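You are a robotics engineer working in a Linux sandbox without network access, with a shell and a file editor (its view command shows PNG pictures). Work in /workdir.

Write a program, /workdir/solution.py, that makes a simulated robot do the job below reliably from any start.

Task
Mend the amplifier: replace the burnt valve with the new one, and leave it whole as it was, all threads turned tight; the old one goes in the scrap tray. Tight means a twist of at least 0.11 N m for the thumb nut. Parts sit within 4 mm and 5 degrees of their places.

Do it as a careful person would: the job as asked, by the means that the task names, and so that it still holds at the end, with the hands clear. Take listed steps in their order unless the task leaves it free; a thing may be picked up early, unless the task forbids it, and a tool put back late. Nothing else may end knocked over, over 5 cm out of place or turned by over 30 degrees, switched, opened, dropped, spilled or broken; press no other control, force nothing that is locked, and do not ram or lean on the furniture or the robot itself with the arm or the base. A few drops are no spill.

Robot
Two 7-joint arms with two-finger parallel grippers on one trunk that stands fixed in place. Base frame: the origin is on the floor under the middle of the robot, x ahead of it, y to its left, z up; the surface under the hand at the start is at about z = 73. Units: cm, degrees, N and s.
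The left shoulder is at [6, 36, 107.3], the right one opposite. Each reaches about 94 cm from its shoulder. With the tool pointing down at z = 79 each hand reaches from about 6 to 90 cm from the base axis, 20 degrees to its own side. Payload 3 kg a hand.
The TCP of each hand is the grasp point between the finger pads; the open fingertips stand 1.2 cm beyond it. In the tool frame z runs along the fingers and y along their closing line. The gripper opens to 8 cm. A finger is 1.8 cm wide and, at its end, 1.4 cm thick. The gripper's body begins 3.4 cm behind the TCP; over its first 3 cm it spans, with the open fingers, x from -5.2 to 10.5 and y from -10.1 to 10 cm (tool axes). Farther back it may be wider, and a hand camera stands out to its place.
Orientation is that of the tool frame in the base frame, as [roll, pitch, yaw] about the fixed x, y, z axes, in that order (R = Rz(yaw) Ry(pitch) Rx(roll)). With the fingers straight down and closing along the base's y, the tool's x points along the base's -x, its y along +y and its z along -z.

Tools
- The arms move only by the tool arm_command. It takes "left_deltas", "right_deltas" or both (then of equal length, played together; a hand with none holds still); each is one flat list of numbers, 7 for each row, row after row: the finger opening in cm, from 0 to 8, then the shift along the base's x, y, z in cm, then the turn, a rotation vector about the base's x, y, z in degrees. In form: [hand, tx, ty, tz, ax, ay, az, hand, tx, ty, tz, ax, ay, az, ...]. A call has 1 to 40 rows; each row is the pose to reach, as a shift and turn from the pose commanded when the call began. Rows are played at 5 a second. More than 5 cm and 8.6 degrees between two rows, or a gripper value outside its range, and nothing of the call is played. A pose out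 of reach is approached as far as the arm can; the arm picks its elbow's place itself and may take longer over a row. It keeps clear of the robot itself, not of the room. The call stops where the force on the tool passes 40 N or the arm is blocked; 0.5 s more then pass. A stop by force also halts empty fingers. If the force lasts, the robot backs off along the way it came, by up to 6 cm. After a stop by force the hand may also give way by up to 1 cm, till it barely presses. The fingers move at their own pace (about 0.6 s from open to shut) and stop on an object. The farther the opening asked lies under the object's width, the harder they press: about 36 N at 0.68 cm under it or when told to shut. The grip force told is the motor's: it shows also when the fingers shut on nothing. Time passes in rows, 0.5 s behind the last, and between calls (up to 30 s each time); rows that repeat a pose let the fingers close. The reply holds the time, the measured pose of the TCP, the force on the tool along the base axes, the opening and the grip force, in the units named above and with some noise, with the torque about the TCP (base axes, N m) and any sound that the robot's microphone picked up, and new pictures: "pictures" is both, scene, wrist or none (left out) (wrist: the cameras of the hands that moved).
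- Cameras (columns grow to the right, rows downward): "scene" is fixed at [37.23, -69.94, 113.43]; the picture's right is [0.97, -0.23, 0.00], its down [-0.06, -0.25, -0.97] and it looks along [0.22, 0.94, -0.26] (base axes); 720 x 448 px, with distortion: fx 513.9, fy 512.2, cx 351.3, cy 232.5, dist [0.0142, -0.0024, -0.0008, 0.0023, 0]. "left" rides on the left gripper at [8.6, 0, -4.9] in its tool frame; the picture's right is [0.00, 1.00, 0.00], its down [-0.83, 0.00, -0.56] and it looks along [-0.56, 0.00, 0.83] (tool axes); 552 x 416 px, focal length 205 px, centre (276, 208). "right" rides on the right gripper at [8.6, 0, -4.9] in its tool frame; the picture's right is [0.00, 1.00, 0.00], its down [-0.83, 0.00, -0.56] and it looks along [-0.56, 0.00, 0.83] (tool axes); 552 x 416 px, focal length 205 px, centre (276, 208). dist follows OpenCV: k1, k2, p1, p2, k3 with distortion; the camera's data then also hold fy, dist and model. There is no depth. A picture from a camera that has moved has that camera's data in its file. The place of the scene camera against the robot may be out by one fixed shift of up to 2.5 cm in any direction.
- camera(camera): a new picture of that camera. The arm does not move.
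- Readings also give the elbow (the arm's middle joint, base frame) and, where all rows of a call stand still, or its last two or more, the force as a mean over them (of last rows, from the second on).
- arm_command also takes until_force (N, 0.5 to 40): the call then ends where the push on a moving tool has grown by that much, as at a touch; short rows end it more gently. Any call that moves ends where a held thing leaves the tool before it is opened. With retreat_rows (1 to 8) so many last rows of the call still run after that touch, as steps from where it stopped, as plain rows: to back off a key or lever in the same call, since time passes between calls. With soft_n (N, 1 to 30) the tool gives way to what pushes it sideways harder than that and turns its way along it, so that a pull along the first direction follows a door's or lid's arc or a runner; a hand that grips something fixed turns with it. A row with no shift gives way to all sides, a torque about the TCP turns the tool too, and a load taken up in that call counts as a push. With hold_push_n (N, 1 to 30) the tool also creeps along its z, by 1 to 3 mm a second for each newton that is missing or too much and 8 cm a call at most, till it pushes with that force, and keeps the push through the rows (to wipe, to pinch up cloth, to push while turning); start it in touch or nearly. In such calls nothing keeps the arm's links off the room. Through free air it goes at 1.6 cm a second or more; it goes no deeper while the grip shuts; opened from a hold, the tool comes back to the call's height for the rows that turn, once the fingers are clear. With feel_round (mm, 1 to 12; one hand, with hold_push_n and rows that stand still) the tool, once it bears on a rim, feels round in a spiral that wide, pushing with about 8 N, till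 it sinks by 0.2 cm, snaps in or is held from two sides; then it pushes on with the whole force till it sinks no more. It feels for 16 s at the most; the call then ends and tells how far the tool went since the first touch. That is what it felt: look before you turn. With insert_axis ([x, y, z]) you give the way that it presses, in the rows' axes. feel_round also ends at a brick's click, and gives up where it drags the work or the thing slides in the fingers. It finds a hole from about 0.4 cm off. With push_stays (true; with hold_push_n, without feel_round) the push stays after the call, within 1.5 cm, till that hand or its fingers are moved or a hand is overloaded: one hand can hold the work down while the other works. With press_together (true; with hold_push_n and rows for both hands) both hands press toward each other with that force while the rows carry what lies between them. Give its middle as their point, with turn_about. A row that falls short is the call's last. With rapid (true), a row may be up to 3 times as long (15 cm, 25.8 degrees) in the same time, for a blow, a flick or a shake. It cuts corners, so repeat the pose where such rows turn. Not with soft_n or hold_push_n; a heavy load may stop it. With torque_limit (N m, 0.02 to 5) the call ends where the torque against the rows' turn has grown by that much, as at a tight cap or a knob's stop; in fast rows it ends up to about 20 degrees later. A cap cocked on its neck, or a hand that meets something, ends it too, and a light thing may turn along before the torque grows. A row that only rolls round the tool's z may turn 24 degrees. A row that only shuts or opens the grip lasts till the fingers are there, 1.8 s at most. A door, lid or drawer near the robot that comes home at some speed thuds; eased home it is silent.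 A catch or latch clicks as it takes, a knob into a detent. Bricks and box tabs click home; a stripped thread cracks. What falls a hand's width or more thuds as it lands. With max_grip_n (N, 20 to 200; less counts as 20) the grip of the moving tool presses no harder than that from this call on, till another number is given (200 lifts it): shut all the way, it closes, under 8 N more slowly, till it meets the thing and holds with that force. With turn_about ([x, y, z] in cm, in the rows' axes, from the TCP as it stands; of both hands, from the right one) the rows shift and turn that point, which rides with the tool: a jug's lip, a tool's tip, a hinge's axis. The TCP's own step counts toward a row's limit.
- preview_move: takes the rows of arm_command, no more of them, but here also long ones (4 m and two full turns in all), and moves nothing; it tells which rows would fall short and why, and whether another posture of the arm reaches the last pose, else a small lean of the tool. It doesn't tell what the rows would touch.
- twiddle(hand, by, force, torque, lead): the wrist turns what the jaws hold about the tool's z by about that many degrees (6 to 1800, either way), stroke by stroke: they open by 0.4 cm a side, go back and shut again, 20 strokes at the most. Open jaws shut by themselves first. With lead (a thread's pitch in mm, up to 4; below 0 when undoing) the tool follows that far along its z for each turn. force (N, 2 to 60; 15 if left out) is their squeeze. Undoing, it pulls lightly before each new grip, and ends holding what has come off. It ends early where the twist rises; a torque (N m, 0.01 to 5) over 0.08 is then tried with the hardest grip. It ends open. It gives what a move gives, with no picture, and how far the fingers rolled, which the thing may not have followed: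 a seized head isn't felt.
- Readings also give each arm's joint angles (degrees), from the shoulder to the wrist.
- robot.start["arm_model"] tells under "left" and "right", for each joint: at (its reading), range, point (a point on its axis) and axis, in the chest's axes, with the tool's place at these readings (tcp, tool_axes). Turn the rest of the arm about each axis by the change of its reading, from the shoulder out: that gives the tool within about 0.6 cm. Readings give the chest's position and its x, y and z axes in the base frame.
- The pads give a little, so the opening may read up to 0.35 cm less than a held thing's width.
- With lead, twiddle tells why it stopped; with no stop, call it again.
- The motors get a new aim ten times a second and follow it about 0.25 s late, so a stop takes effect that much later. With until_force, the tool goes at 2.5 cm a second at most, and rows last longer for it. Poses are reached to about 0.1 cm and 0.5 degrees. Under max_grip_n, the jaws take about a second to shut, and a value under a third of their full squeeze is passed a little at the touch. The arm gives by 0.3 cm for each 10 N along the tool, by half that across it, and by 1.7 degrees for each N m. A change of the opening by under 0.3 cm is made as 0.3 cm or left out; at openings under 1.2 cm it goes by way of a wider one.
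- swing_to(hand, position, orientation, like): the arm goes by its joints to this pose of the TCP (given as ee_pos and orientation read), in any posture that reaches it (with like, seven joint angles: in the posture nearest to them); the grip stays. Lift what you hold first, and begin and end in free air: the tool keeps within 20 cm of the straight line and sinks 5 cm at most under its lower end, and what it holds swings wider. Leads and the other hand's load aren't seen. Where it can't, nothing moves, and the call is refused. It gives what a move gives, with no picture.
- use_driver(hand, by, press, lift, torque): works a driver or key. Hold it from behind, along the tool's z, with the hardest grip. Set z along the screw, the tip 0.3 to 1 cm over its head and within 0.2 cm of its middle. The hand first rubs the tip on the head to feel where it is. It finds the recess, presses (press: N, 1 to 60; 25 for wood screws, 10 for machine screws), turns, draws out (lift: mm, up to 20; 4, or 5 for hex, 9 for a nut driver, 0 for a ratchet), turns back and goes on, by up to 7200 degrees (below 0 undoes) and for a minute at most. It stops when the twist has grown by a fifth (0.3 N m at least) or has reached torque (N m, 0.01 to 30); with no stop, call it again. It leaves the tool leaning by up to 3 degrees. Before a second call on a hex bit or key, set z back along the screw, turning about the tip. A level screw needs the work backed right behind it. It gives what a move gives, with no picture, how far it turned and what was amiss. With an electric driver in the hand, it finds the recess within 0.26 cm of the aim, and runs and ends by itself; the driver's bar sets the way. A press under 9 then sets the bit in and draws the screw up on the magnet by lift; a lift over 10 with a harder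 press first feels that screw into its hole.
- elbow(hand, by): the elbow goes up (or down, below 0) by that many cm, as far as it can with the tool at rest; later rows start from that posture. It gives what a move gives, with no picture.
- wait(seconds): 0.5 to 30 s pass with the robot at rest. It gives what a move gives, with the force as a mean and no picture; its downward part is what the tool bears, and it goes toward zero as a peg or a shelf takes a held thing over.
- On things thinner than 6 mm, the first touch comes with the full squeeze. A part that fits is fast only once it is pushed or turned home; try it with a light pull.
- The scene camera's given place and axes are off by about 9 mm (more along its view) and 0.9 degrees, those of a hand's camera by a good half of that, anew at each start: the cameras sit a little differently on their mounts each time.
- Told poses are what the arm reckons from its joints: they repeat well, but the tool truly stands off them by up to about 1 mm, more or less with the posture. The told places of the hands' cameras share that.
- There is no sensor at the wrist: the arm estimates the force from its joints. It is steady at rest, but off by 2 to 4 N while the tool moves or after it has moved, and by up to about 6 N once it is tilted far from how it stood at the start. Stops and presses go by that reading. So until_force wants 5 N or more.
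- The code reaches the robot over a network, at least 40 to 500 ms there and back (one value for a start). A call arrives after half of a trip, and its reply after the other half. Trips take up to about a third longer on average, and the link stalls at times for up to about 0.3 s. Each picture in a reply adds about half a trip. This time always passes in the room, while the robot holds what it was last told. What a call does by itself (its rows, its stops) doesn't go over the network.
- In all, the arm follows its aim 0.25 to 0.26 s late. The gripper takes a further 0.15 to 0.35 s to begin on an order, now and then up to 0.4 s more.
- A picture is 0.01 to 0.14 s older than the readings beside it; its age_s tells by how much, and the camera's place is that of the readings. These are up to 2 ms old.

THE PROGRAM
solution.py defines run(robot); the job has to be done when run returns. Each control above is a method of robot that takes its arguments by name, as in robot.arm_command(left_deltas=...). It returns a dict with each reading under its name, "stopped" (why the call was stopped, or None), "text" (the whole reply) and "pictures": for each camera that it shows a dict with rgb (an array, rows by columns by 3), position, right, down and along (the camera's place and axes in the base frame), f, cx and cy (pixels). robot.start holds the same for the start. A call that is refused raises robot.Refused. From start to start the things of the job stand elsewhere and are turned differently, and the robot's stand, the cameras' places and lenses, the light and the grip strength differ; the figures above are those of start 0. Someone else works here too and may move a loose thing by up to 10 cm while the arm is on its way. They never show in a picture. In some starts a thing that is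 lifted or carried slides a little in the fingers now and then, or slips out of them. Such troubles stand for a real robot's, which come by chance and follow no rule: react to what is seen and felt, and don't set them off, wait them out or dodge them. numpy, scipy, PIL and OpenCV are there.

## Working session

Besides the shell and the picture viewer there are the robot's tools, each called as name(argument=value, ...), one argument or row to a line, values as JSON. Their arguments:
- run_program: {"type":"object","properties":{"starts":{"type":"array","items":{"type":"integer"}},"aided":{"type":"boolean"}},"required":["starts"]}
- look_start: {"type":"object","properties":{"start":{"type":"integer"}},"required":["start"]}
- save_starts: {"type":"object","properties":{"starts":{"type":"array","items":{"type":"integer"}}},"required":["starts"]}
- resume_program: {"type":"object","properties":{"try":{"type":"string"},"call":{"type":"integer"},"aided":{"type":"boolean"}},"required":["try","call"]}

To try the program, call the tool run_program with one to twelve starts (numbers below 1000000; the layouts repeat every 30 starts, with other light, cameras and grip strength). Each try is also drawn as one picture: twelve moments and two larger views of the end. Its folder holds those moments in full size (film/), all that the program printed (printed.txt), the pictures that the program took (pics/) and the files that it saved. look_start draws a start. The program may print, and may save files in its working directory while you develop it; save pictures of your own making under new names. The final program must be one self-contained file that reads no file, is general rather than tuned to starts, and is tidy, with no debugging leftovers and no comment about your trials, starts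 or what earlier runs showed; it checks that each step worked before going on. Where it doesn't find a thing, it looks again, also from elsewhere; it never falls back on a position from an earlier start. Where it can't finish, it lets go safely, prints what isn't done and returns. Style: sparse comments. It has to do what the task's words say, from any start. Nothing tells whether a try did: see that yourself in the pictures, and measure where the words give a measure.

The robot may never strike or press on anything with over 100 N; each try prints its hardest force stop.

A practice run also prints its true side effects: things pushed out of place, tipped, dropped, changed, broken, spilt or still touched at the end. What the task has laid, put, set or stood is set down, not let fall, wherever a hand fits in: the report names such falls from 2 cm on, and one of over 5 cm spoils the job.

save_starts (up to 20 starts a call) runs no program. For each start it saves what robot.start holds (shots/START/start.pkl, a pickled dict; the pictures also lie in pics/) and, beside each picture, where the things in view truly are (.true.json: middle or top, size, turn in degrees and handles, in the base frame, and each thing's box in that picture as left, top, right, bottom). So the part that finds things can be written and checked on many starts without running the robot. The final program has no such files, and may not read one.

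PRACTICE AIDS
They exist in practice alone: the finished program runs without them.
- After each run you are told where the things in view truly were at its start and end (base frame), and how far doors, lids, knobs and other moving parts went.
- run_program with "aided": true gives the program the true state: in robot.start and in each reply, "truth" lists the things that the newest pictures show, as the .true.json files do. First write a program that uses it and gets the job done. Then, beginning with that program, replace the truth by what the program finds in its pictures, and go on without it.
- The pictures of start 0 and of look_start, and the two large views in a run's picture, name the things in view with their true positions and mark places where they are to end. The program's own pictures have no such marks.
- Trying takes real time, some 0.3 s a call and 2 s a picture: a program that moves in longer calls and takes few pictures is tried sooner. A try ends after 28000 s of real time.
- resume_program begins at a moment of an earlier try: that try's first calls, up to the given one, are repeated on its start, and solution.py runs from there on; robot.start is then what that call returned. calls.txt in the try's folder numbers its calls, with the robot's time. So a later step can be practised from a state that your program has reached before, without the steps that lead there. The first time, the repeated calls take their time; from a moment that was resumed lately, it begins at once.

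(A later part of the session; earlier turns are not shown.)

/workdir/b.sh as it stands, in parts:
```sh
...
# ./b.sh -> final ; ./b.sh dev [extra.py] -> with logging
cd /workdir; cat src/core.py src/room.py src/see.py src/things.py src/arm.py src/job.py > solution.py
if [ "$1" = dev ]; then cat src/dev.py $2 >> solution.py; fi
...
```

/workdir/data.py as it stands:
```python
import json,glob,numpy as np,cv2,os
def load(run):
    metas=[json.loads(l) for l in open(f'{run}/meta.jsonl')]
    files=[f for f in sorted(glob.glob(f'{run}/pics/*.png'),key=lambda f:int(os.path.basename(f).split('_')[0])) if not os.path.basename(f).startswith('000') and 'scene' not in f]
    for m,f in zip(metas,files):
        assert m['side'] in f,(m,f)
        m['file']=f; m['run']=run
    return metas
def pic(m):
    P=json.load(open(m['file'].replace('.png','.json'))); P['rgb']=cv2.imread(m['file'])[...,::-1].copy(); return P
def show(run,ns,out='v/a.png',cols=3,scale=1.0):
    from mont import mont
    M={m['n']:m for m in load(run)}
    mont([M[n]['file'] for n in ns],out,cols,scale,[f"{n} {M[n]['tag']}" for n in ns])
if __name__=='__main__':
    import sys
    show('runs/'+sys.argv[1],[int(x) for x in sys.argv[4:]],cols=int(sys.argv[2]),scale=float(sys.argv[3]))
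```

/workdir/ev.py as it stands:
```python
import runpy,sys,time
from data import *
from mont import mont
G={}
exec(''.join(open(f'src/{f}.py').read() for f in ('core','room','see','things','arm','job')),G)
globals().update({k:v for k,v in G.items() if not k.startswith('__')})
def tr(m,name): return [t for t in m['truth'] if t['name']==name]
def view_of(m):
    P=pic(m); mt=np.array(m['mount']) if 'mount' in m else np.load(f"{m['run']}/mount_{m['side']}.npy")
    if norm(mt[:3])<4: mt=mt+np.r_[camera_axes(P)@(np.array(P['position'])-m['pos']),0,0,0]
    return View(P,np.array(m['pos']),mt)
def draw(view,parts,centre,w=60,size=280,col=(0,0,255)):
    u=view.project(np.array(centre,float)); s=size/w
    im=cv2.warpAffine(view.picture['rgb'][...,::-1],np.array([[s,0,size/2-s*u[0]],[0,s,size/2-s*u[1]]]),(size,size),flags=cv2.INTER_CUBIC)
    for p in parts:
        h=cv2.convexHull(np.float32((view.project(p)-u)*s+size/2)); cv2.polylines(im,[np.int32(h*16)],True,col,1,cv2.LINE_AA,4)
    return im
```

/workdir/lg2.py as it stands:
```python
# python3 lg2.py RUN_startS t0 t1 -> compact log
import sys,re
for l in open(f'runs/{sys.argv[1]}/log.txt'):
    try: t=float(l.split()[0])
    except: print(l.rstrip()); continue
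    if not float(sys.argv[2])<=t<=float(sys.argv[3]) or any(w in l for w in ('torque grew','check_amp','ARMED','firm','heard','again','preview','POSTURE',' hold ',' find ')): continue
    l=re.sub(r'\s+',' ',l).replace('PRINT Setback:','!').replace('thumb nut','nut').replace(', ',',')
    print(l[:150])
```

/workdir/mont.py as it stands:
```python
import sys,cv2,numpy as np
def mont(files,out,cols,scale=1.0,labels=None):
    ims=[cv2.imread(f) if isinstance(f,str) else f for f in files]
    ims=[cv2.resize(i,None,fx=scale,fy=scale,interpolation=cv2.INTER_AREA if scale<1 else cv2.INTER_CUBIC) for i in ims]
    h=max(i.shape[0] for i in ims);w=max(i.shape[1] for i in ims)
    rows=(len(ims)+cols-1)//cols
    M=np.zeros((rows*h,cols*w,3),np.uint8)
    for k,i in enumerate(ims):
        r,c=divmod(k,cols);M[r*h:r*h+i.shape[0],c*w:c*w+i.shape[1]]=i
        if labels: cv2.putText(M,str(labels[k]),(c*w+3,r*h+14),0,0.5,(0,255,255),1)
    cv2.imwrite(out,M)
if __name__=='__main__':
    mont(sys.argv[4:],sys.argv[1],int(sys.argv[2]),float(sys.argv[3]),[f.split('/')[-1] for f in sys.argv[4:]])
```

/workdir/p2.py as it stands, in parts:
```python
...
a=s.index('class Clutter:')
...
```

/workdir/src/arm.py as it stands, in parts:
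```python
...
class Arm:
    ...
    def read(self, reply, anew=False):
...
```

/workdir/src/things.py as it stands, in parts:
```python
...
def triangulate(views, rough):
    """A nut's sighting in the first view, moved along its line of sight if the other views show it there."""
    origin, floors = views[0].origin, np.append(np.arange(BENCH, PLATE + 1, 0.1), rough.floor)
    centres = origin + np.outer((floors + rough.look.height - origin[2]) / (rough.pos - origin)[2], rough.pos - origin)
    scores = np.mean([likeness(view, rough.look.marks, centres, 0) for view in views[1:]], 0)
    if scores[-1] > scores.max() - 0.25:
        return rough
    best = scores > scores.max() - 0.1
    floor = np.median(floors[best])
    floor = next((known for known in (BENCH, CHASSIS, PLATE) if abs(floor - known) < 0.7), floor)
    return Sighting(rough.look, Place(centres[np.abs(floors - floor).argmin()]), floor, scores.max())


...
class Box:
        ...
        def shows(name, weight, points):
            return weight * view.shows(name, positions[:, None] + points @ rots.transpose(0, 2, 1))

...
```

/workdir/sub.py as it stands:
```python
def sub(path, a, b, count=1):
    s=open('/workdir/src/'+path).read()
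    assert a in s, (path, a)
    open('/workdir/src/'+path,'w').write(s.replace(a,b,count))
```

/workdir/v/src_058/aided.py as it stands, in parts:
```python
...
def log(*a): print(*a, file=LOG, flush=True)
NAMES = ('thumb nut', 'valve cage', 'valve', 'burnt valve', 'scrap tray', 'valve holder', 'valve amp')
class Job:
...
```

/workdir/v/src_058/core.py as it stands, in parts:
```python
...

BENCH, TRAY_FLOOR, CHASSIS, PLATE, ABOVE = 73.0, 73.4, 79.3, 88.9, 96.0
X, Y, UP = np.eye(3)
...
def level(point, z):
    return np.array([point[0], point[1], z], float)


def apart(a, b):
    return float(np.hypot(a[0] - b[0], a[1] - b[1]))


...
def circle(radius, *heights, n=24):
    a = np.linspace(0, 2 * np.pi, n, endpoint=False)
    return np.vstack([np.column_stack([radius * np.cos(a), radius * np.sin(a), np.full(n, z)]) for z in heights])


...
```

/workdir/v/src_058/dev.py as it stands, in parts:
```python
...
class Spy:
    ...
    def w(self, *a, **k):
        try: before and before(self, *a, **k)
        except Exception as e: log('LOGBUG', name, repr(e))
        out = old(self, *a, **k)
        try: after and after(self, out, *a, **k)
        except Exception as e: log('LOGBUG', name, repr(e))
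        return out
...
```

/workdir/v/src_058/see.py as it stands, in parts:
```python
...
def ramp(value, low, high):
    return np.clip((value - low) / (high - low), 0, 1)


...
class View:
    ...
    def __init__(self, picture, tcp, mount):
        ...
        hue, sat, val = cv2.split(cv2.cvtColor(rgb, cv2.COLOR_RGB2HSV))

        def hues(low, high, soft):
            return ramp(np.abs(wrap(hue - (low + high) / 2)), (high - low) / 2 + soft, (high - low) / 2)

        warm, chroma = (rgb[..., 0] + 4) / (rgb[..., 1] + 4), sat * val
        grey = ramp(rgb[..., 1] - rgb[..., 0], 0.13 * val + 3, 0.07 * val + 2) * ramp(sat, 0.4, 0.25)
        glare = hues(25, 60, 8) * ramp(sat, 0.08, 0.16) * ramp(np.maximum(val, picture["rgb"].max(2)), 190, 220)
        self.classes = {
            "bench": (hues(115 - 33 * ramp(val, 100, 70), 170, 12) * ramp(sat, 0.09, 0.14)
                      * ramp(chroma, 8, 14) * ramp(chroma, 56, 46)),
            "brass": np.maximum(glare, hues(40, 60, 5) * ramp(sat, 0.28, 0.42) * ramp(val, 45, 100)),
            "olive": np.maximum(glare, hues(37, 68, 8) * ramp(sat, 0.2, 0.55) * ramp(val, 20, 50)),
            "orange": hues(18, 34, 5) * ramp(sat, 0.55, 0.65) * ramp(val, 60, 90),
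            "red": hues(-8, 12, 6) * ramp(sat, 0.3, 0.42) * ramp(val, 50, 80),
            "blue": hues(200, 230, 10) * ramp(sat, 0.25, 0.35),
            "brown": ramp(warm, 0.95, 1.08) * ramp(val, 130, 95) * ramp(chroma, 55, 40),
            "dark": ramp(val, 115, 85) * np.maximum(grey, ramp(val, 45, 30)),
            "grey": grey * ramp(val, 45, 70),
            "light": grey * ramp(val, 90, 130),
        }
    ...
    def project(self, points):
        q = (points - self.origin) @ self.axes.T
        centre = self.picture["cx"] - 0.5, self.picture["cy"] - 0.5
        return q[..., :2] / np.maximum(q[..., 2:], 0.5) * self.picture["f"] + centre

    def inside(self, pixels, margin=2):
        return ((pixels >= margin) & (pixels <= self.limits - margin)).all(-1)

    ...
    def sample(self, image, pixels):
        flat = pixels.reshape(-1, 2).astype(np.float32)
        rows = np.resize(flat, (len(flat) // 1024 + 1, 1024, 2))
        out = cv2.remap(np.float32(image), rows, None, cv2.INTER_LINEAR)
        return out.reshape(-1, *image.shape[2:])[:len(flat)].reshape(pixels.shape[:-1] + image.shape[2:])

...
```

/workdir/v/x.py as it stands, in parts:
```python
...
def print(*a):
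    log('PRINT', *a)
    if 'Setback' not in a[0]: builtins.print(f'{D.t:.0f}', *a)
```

```bash
cd /workdir; for s in 156 157 158 159 160 161 162 163 164 165 166 167; do echo $s drops $(grep -c DROPPED runs/059_start$s/log.txt) $(grep PRINT runs/059_start$s/log.txt | grep -v slipped | sed 's/.*Setback: //; s/thumb nut/nut/' | sort | uniq -c | sort -rn | head -4 | tr -s ' ' | cut -c1-60 | tr '\n' ';'); done; python3 lg2.py 059_start157 440 800 | cut -c1-170 | head -40; grep -E "firm|STEP 1[2-5]" runs/059_start159/log.txt | cut -c1-80 | head -12
```

```text
156 drops 6 1 the valve damper is not to be found; 1 the valve damper is no longer where it was seen; 1 the nut lay where no hand could grasp it;
157 drops 1 19 the right hand did not get where it was sent; 1 2078 c675 PRINT FAILED take the cage off;
158 drops 5 1 the burnt valve met the tray's rim; 1 a nut has slid in the fingers;
159 drops 3
160 drops 4 2 what looked like a nut is not one, or has moved;
161 drops 4
162 drops 5 1 the valve damper did not find its seat;
163 drops 3 15 what looked like a nut is not one, or has moved; 2 the nut is not to be found; 1 the left hand did not get where it was sent; 1 it found no way there; nothing moved;
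164 drops 8
165 drops 1
166 drops 7
167 drops 3 19 the valve damper lay where no hand could grasp it; 1 3455 c1079 PRINT FAILED take the damper off;
 456 c156 grip left nut 1.84 39.8 [55.81,17.85,90.83] handy 
 471 c163 stop left [46.54,25.47,74.47] touch 
 474 c165 STEP 6 valve cage 
 484 c168 swing left 
 493 c176 #25 berth [57.6,38.0] -90.0 
 505 c183 grip left valve cage 0.92 40.1 [58.63,9.01,91.35] handy 
 510 c186 DROPPED valve cage [58.3,18.6,103.2] local [-0.3,9.6,103.2] 
 510 c186 ! the valve cage slipped out of the fingers 
 529 c195 #30 anyhow [74.8,5.3,84.7] 0.44 
 550 c201 #33 anyhow [73.8,12.5,85.0] 0.42 
 570 c207 #36 anyhow [55.1,57.2,85.3] 0.5 
 584 c209 resid right [0.69,-0.59,0.03] [2.7,0.1,-0.8] [45.0,28.0,106.0] q [36.5,42.4,34.2,64.5,-21.6,76.7,-112.4] 
 585 c210 resid right [0.62,-0.45,0.09] [2.6,0.0,-1.0] [45.0,28.0,106.0] q [36.8,42.7,34.1,64.0,-21.8,77.1,-112.2] 
 587 c212 stop right [45.59,27.76,106.0] the force on the tool passed its limit at 40 N (the readings are from 
 587 c212 ! the right hand did not get where it was sent 
 613 c222 #40 anyhow [74.8,11.7,84.6] 0.43 
 634 c228 #43 anyhow [74.9,7.7,84.8] 0.41 
 653 c234 #46 anyhow [59.2,58.1,82.6] 0.51 
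 668 c236 resid right [0.78,-0.52,-0.07] [3.0,-0.1,-0.9] [45.0,28.0,106.0] q [26.7,49.6,53.9,63.6,-37.5,80.6,-106.3] 
 669 c237 stop right [45.61,27.79,105.94] the force on the tool passed its limit at 45 N (the readings are from 
 669 c237 ! the right hand did not get where it was sent 
 696 c247 #49 anyhow [73.5,11.8,85.5] 0.45 
 716 c253 #52 anyhow [74.4,13.2,85.0] 0.42 
 736 c259 #55 anyhow [55.1,57.3,85.3] 0.51 
 750 c261 resid right [0.74,-0.56,-0.06] [2.9,0.1,-0.8] [45.0,28.0,106.0] q [26.3,50.2,55.1,63.4,-38.5,81.2,-106.0] 
 752 c262 stop right [45.47,27.97,105.93] the force on the tool passed its limit at 46 N (the readings are from 
 752 c262 ! the right hand did not get where it was sent 
 778 c272 #58 anyhow [73.9,11.9,85.1] 0.43 
 792 c274 swing left 
   962 c430 STEP 12 thumb nut
  1183 c537   firm True after 48 gap 1.9 grip 26.9
  1194 c541   firm True after 99 gap 1.86 grip 24.4
  1201 c546 STEP 13 thumb nut
  1443 c655   firm True after 27 gap 1.86 grip 24.7
  1449 c659   firm True after 19 gap 1.9 grip 26.4
  1457 c664 STEP 14 thumb nut
  1648 c743   firm False after 224 gap 1.9 grip 27.2
  1660 c747   firm True after 74 gap 1.86 grip 24.7
  1667 c751   firm True after 2 gap 1.86 grip 25.4
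  1675 c756 STEP 15 thumb nut
  1798 c801   firm True after 141 gap 1.86 grip 25.9
```

View /workdir/runs/059_start157/film.png

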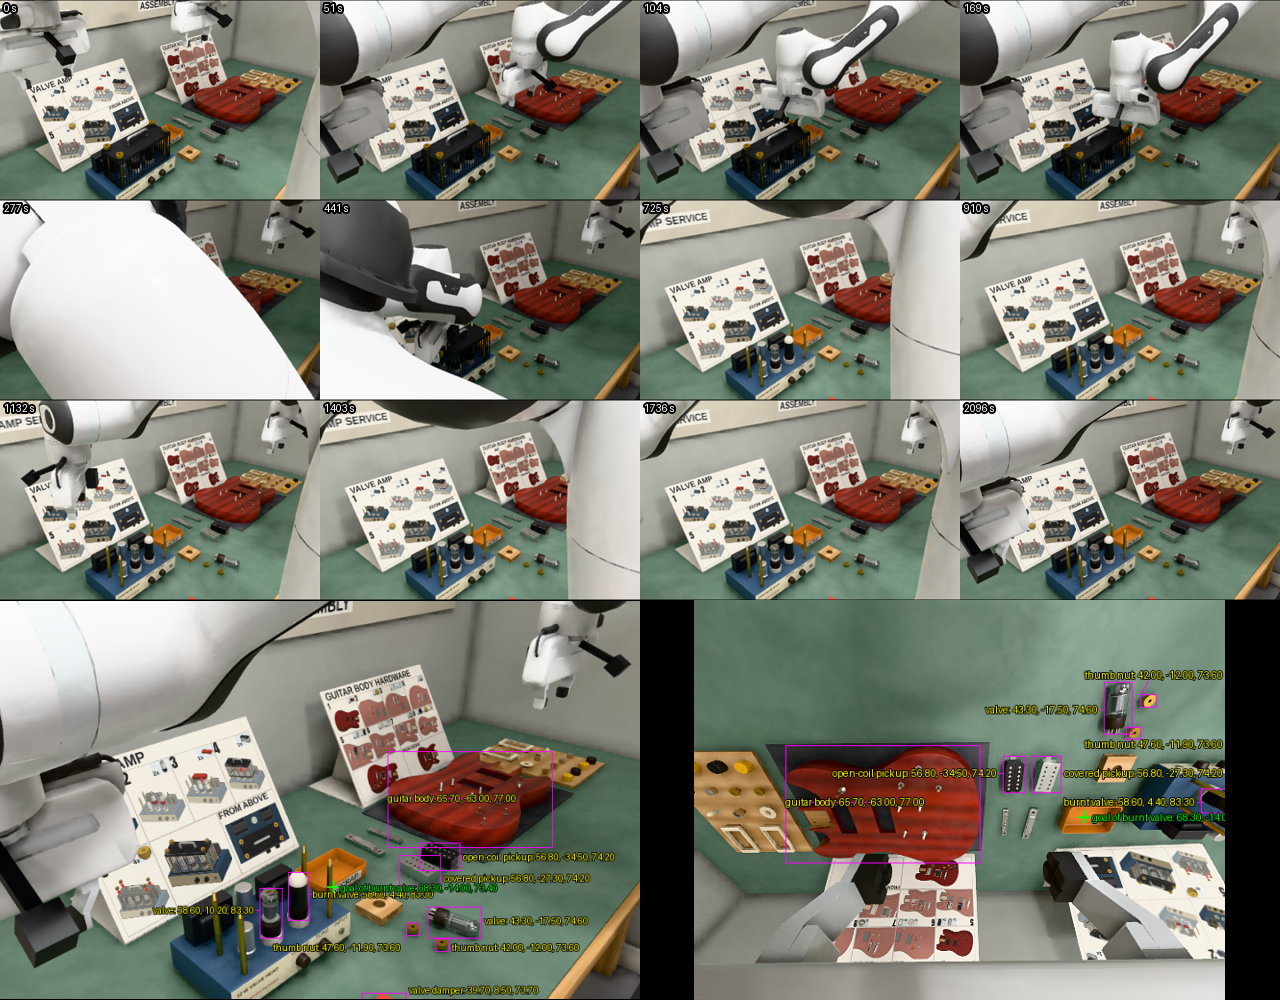

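```bash
cd /workdir && grep -n "DROPPED" runs/059_start163/log.txt runs/059_start167/log.txt | cut -c1-140; awk '$1>=1480' runs/059_start163/log.txt | grep -E "find|PRINT" | head -12 | cut -c1-150;  grep -E "fallen" runs/059_start167/log.txt | head -3 | cut -c1-200; python3 - <<'E'
from ev import *
M=load('runs/059_start163'); ims=[]
P=np.array([54.1,-13.6,75.4])
k=0
for m in M:
    t=[t for t in tr(m,'thumb nut') if norm(np.array(t['centre'])-P)<.5]
    if t and norm(np.array(m['pos'])[:2]-P[:2])<12:
        print(m['n'],m['tag'][:12],np.round(m['pos']),t[0]['tilt'],end=' | '); ims.append(draw(view_of(m),[],P,w=120,size=300)); k+=1
        if k==5: break
M=load('runs/059_start167'); P=np.array([66,12.4,80.8]); im2=[]
for m in M:
    if m['tag'].startswith('find_fallen') and tr(m,'valve damper') and norm(np.array(tr(m,'valve damper')[0]['centre'])-P)<.5 and norm(np.array(m['pos'])[:2]-P[:2])<15:
        im2.append(draw(view_of(m),[],P,w=200,size=300)); print(m['n'],tr(m,'valve damper')[0]['tilt'],end=' ')
        if len(im2)==5: break
cv2.imwrite('v/a.png',np.vstack([np.hstack(ims),np.hstack(im2)]))
E
```

```text
runs/059_start163/log.txt:21:   233 c90   DROPPED thumb nut [61.2, -13.5, 83.3] local [2.5, -22.5, 83.3]
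runs/059_start163/log.txt:108:   790 c357   DROPPED valve cage [59.1, 38.0, 103.2] local [0.5, 29.0, 103.2]
runs/059_start163/log.txt:165:  1174 c531   DROPPED thumb nut [49.2, -13.8, 79.3] local [-9.4, -22.7, 79.3]
runs/059_start167/log.txt:27:   375 c121   DROPPED thumb nut [66.1, 34.2, 92.5] local [2.6, 20.2, 92.5]
runs/059_start167/log.txt:37:   486 c155   DROPPED thumb nut [66.1, 36.5, 92.4] local [2.6, 22.5, 92.4]
runs/059_start167/log.txt:56:   570 c202   DROPPED valve damper [63.4, 12.3, 92.4] local [-0.1, -1.7, 92.4]
  1574 c778   #184 find right ANY_NUT [58.03, -10.02, 73.8] yaw 0.0 share 0.75 | err [3.93, 3.58] z 75.4 yaw -93.0 tilt 0
  1602 c793 PRINT Setback: what looked like a thumb nut is not one, or has moved
  1614 c799 PRINT Setback: it found no way there; nothing moved
  1706 c857   #213 find right ANY_NUT [53.11, -10.11, 73.8] yaw 0.0 share 0.74 | err [-0.99, 3.49] z 75.4 yaw -93.0 tilt 0
  1730 c872 PRINT Setback: what looked like a thumb nut is not one, or has moved
  1840 c938   #245 find right ANY_NUT [55.14, -10.11, 73.8] yaw 0.0 share 0.64 | err [1.04, 3.49] z 75.4 yaw -93.0 tilt 0
  1863 c953 PRINT Setback: what looked like a thumb nut is not one, or has moved
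  1972 c1023   #279 find right ANY_NUT [57.79, -12.03, 73.8] yaw 0.0 share 0.66 | err [3.69, 1.57] z 75.4 yaw -93.0 tilt 0
  1995 c1038 PRINT Setback: what looked like a thumb nut is not one, or has moved
  2100 c1103   #310 find right ANY_NUT [53.03, -11.71, 73.8] yaw 0.0 share 0.64 | err [-1.07, 1.89] z 75.4 yaw -93.0 tilt 0
  2124 c1118 PRINT Setback: what looked like a thumb nut is not one, or has moved
  2241 c1188   #343 find right ANY_NUT [54.4, -13.63, 73.8] yaw 0.0 share 0.77 | err [0.3, -0.03] z 75.4 yaw -93.0 tilt 0
   717 c248   #55 fallen left ? [66.59, 12.31, 81.07] yaw -91.1 share 0.62 | err [0.59, -0.09] z 80.8 yaw -90.0 tilt 90 up [1.0, -0.02, -0.02] x [-0.02, -1.0, 0.06]
   870 c293   #76 fallen left ? [66.53, 12.54, 81.03] yaw -88.3 share 0.64 | err [0.53, 0.14] z 80.8 yaw -90.0 tilt 90 up [1.0, 0.03, -0.05] x [0.03, -1.0, -0.09]
  1020 c338   #97 fallen left ? [66.56, 12.56, 81.19] yaw -88.0 share 0.64 | err [0.56, 0.16] z 80.8 yaw -90.0 tilt 90 up [1.0, 0.04, -0.01] x [0.04, -0.99, -0.11]
88 close_in<fin [ 54. -14.  97.] 0 | 89 close_in<fin [ 63. -15.  97.] 0 | 91 close_in<fin [ 59. -10.  97.] 0 | 92 close_in<fin [ 63. -15.  97.] 0 | 95 close_in<fin [ 58. -10.  97.] 0 | 35 90 36 90 37 90 39 90 47 90 
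```

View /workdir/v/a.png

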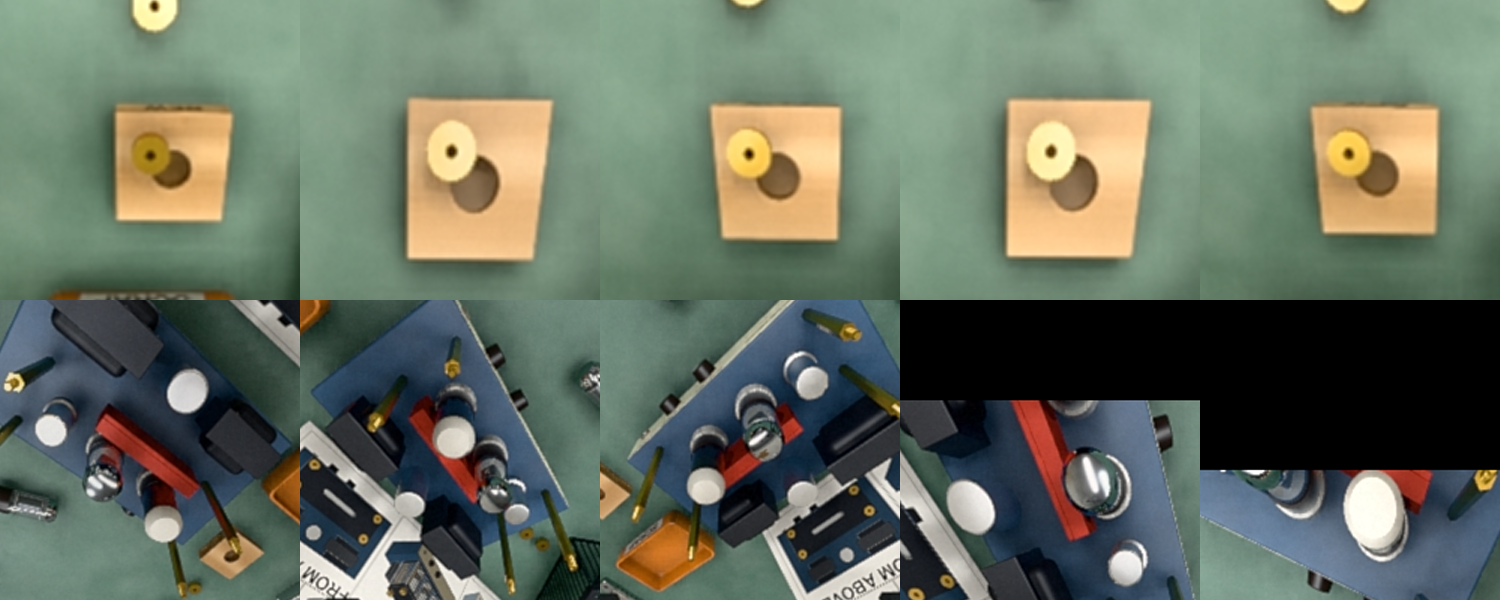

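```bash
cd /workdir && cat > t59.py <<'E'
from ev import *
for run in sorted(glob.glob('runs/05[0689]_*')):
    M=load(run); W=[];N=[]
    for m in M[::2]:
        if m['side']!='right' or m['load'] or m['tag'].startswith(('calib','rough')): continue
        H=tr(m,'valve holder'); nuts=[t for t in tr(m,'thumb nut') if t['centre'][2]<75 and t['tilt']==0]
        if not H and not nuts: continue
        try: v=view_of(m)
        except Exception: continue
        hsv=cv2.cvtColor(v.rgb,cv2.COLOR_RGB2HSV)
        def get(p):
            px=v.project(p)
            if not v.inside(px,10).all() or px[:,1].max()>250: return None
            return np.r_[np.median(v.sample(hsv,px),0),v.shows('olive',p).mean()]
        for h in H:
            if apart(h['centre'],m['pos'])<16 and (g:=get(level(h['centre'],74.8)+circle(2.1,0))) is not None: W.append(g)
        for t in nuts:
            if apart(t['centre'],m['pos'])<12 and (g:=get(level(t['centre'],74.3)+circle(.6,0))) is not None: N.append(g)
        if len(W)>10 and len(N)>8: break
    W=np.array([w for w in W if w[0]<60]);N=np.array([n for n in N if n[3]>.3])
    if len(W) and len(N): print(run[5:].replace('_start',' '),'wood h',np.percentile(W[:,0],(10,50,90)).round(),'s %.2f v %d ol %.1f'%tuple(np.median(W[:,1:],0)),'| nut h',np.percentile(N[:,0],(0,50,100)).round(),'smin %.2f'%N[:,1].min())
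E
python3 t59.py | sed 's/\. / /g; s/\.\]/]/g'
```

```text
050 101 wood h [27 31 33] s 0.47 v 220 ol 0.8 | nut h [38 44 59] smin 0.47
050 47 wood h [31 34 34] s 0.43 v 209 ol 1.0 | nut h [41 46 48] smin 0.44
050 83 wood h [33 35 35] s 0.41 v 184 ol 1.0 | nut h [41 46 52] smin 0.29
050 90 wood h [35 36 43] s 0.44 v 197 ol 1.0 | nut h [44 45 55] smin 0.39
056 132 wood h [30 32 39] s 0.44 v 224 ol 1.0 | nut h [37 41 51] smin 0.35
056 139 wood h [32 33 33] s 0.48 v 208 ol 0.8 | nut h [41 45 45] smin 0.25
056 140 wood h [32 34 35] s 0.43 v 197 ol 1.0 | nut h [44 46 48] smin 0.45
056 141 wood h [27 33 36] s 0.51 v 198 ol 0.7 | nut h [36 46 50] smin 0.46
056 142 wood h [30 32 36] s 0.40 v 243 ol 0.9 | nut h [40 45 55] smin 0.28
056 47 wood h [33 34 38] s 0.46 v 195 ol 0.9 | nut h [35 45 55] smin 0.21
056 58 wood h [26 31 32] s 0.50 v 224 ol 0.8 | nut h [41 43 43] smin 0.63
056 73 wood h [35 36 42] s 0.40 v 187 ol 1.0 | nut h [43 47 60] smin 0.34
058 145 wood h [29 32 33] s 0.46 v 221 ol 0.9 | nut h [42 44 45] smin 0.66
058 147 wood h [30 32 32] s 0.51 v 196 ol 0.5 | nut h [37 41 44] smin 0.42
058 150 wood h [33 33 33] s 0.47 v 201 ol 0.9 | nut h [43 44 49] smin 0.25
058 151 wood h [33 33 42] s 0.51 v 196 ol 0.8 | nut h [41 45 53] smin 0.25
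058 152 wood h [32 33 33] s 0.49 v 204 ol 0.8 | nut h [42 44 49] smin 0.56
058 153 wood h [33 34 34] s 0.47 v 207 ol 0.7 | nut h [42 45 49] smin 0.20
058 154 wood h [33 33 33] s 0.49 v 205 ol 0.7 | nut h [41 44 46] smin 0.21
058 155 wood h [33 33 33] s 0.46 v 202 ol 0.8 | nut h [41 45 45] smin 0.41
058 169 wood h [28 30 31] s 0.50 v 240 ol 1.0 | nut h [35 42 44] smin 0.38
058 175 wood h [28 32 33] s 0.46 v 220 ol 0.9 | nut h [42 44 45] smin 0.67
058 47 wood h [34 34 37] s 0.47 v 196 ol 1.0 | nut h [44 46 59] smin 0.19
058 83 wood h [34 34 38] s 0.40 v 178 ol 1.0 | nut h [44 46 47] smin 0.39
059 156 wood h [30 32 33] s 0.46 v 218 ol 0.9 | nut h [39 45 47] smin 0.45
059 157 wood h [33 33 33] s 0.48 v 212 ol 0.8 | nut h [45 46 46] smin 0.29
059 158 wood h [34 34 36] s 0.48 v 208 ol 0.9 | nut h [43 45 62] smin 0.16
059 159 wood h [31 32 32] s 0.49 v 224 ol 0.9 | nut h [38 43 45] smin 0.39
059 160 wood h [31 32 33] s 0.50 v 203 ol 0.6 | nut h [37 42 44] smin 0.29
059 161 wood h [33 33 34] s 0.47 v 203 ol 0.7 | nut h [41 44 47] smin 0.25
059 162 wood h [30 32 33] s 0.46 v 233 ol 1.0 | nut h [35 44 47] smin 0.27
059 163 wood h [30 33 34] s 0.48 v 201 ol 1.0 | nut h [42 45 54] smin 0.35
059 164 wood h [27 32 33] s 0.49 v 212 ol 0.7 | nut h [38 42 46] smin 0.29
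059 165 wood h [33 33 34] s 0.47 v 202 ol 0.7 | nut h [42 46 47] smin 0.48
059 166 wood h [30 31 32] s 0.50 v 217 ol 0.8 | nut h [38 42 44] smin 0.23
059 167 wood h [32 32 32] s 0.49 v 207 ol 0.7 | nut h [43 43 43] smin 0.75
```

```bash
cd /workdir && python3 - <<'E'
from sub import sub
sub('see.py','''        self.classes = {
''','''        wood = hues(24, 36.5, 3) * ramp(sat, 0.28, 0.34) * ramp(sat, 0.63, 0.56)
        self.classes = {
''')
sub('see.py','''"brass": np.maximum(glare, hues(40, 60, 5) * ramp(sat, 0.28, 0.42) * ramp(val, 45, 100)),''','''"brass": np.maximum(glare, hues(40, 60, 5) * ramp(sat, 0.28, 0.42) * ramp(val, 45, 100)) * (1 - wood),''')
sub('see.py','''"olive": np.maximum(glare, hues(37, 68, 8) * ramp(sat, 0.2, 0.55) * ramp(val, 20, 50)),''','''"olive": np.maximum(glare, hues(37, 68, 8) * ramp(sat, 0.2, 0.55) * ramp(val, 20, 50)) * (1 - wood),''')
sub('core.py','BENCH, TRAY_FLOOR, CHASSIS, PLATE, ABOVE = 73.0, 73.4, 79.3, 88.9, 96.0','BENCH, TRAY_FLOOR, HOLDER, CHASSIS, PLATE, ABOVE = 73.0, 73.4, 74.8, 79.3, 88.9, 96.0')
sub('things.py','for known in (BENCH, CHASSIS, PLATE) if','for known in (BENCH, HOLDER, CHASSIS, PLATE) if')
E
cat > t60.py <<'E'
from ev import *
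G0={}; exec(''.join(open(f'v/src_058/{f}.py').read() for f in ('core','room','see','things')),G0)
R=[];W=[]
for run in sorted(glob.glob('runs/05[0689]_*')):
    M=load(run)
    for m in M[::3]:
        nuts=[t for t in tr(m,'thumb nut') if t['tilt']==0]; H=tr(m,'valve holder')
        if not nuts and not H or m['tag'].startswith(('rough',)): continue
        try: v=view_of(m); v0=G0['View'](v.picture,v.tcp,np.array(m['mount']))
        except Exception: continue
        def get(p):
            px=v.project(p)
            if v.inside(px,10).all() and px[:,1].max()<300: return [x.shows(c,p).mean() for c in ('olive','brass') for x in (v0,v)]
        for t in nuts:
            g=get(np.array(t['centre'])+.65*UP+circle(.6,0))
            if g and g[0]>.6: R.append((run[5:],m['n'],m['tag'][:8],t['centre'][2],*g))
        for h in H:
            g=get(level(h['centre'],74.8)+circle(2.1,0))
            if g and g[0]>.3: W.append(g)
A=np.array([r[4:] for r in R]); W=np.array(W)
print(len(A),'olive loss pct',np.percentile(A[:,0]-A[:,1],(50,90,97,99,99.7,100)).round(2),'brass',np.percentile(A[:,2]-A[:,3],(50,90,97,99,99.7,100)).round(2))
print(len(W),'wood olive after',np.percentile(W[:,1],(25,50,75,90)).round(2))
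for r in sorted(R,key=lambda r:r[5]-r[4])[:14]: print(r[:4],np.round(r[4:],2))
E
python3 t60.py
```

```text
3006 olive loss pct [0.   0.   0.02 0.27 0.58 1.  ] brass [0.   0.   0.01 0.24 0.58 1.  ]
885 wood olive after [0.   0.01 0.2  0.32]
('050_start101', 49, 'close_in', 89.5) [1. 0. 1. 0.]
('059_start160', 76, 'close_in', 73.6) [1.   0.01 1.   0.01]
('058_start175', 25, 'free_pla', 73.6) [1.   0.03 1.   0.03]
('056_start141', 109, 'close_in', 73.6) [1.   0.03 1.   0.03]
('059_start166', 64, 'close_in', 73.6) [1.   0.14 1.   0.14]
('056_start47', 172, 'close_in', 89.5) [1.  0.2 1.  0.2]
('059_start166', 91, 'close_on', 73.6) [1.   0.25 1.   0.25]
('059_start159', 19, 'close_in', 79.4) [1.   0.32 1.   0.32]
('056_start47', 136, 'close_in', 89.5) [0.99 0.32 0.99 0.32]
('059_start160', 49, 'close_in', 73.6) [1.   0.42 1.   0.42]
('059_start166', 115, 'close_on', 73.6) [1.   0.47 1.   0.47]
('059_start166', 43, 'find_fal', 73.6) [1.  0.5 1.  0.5]
('059_start160', 46, 'free_pla', 73.6) [1.  0.5 1.  0.5]
('059_start166', 46, 'find_fal', 73.6) [1.   0.61 1.   0.61]
```

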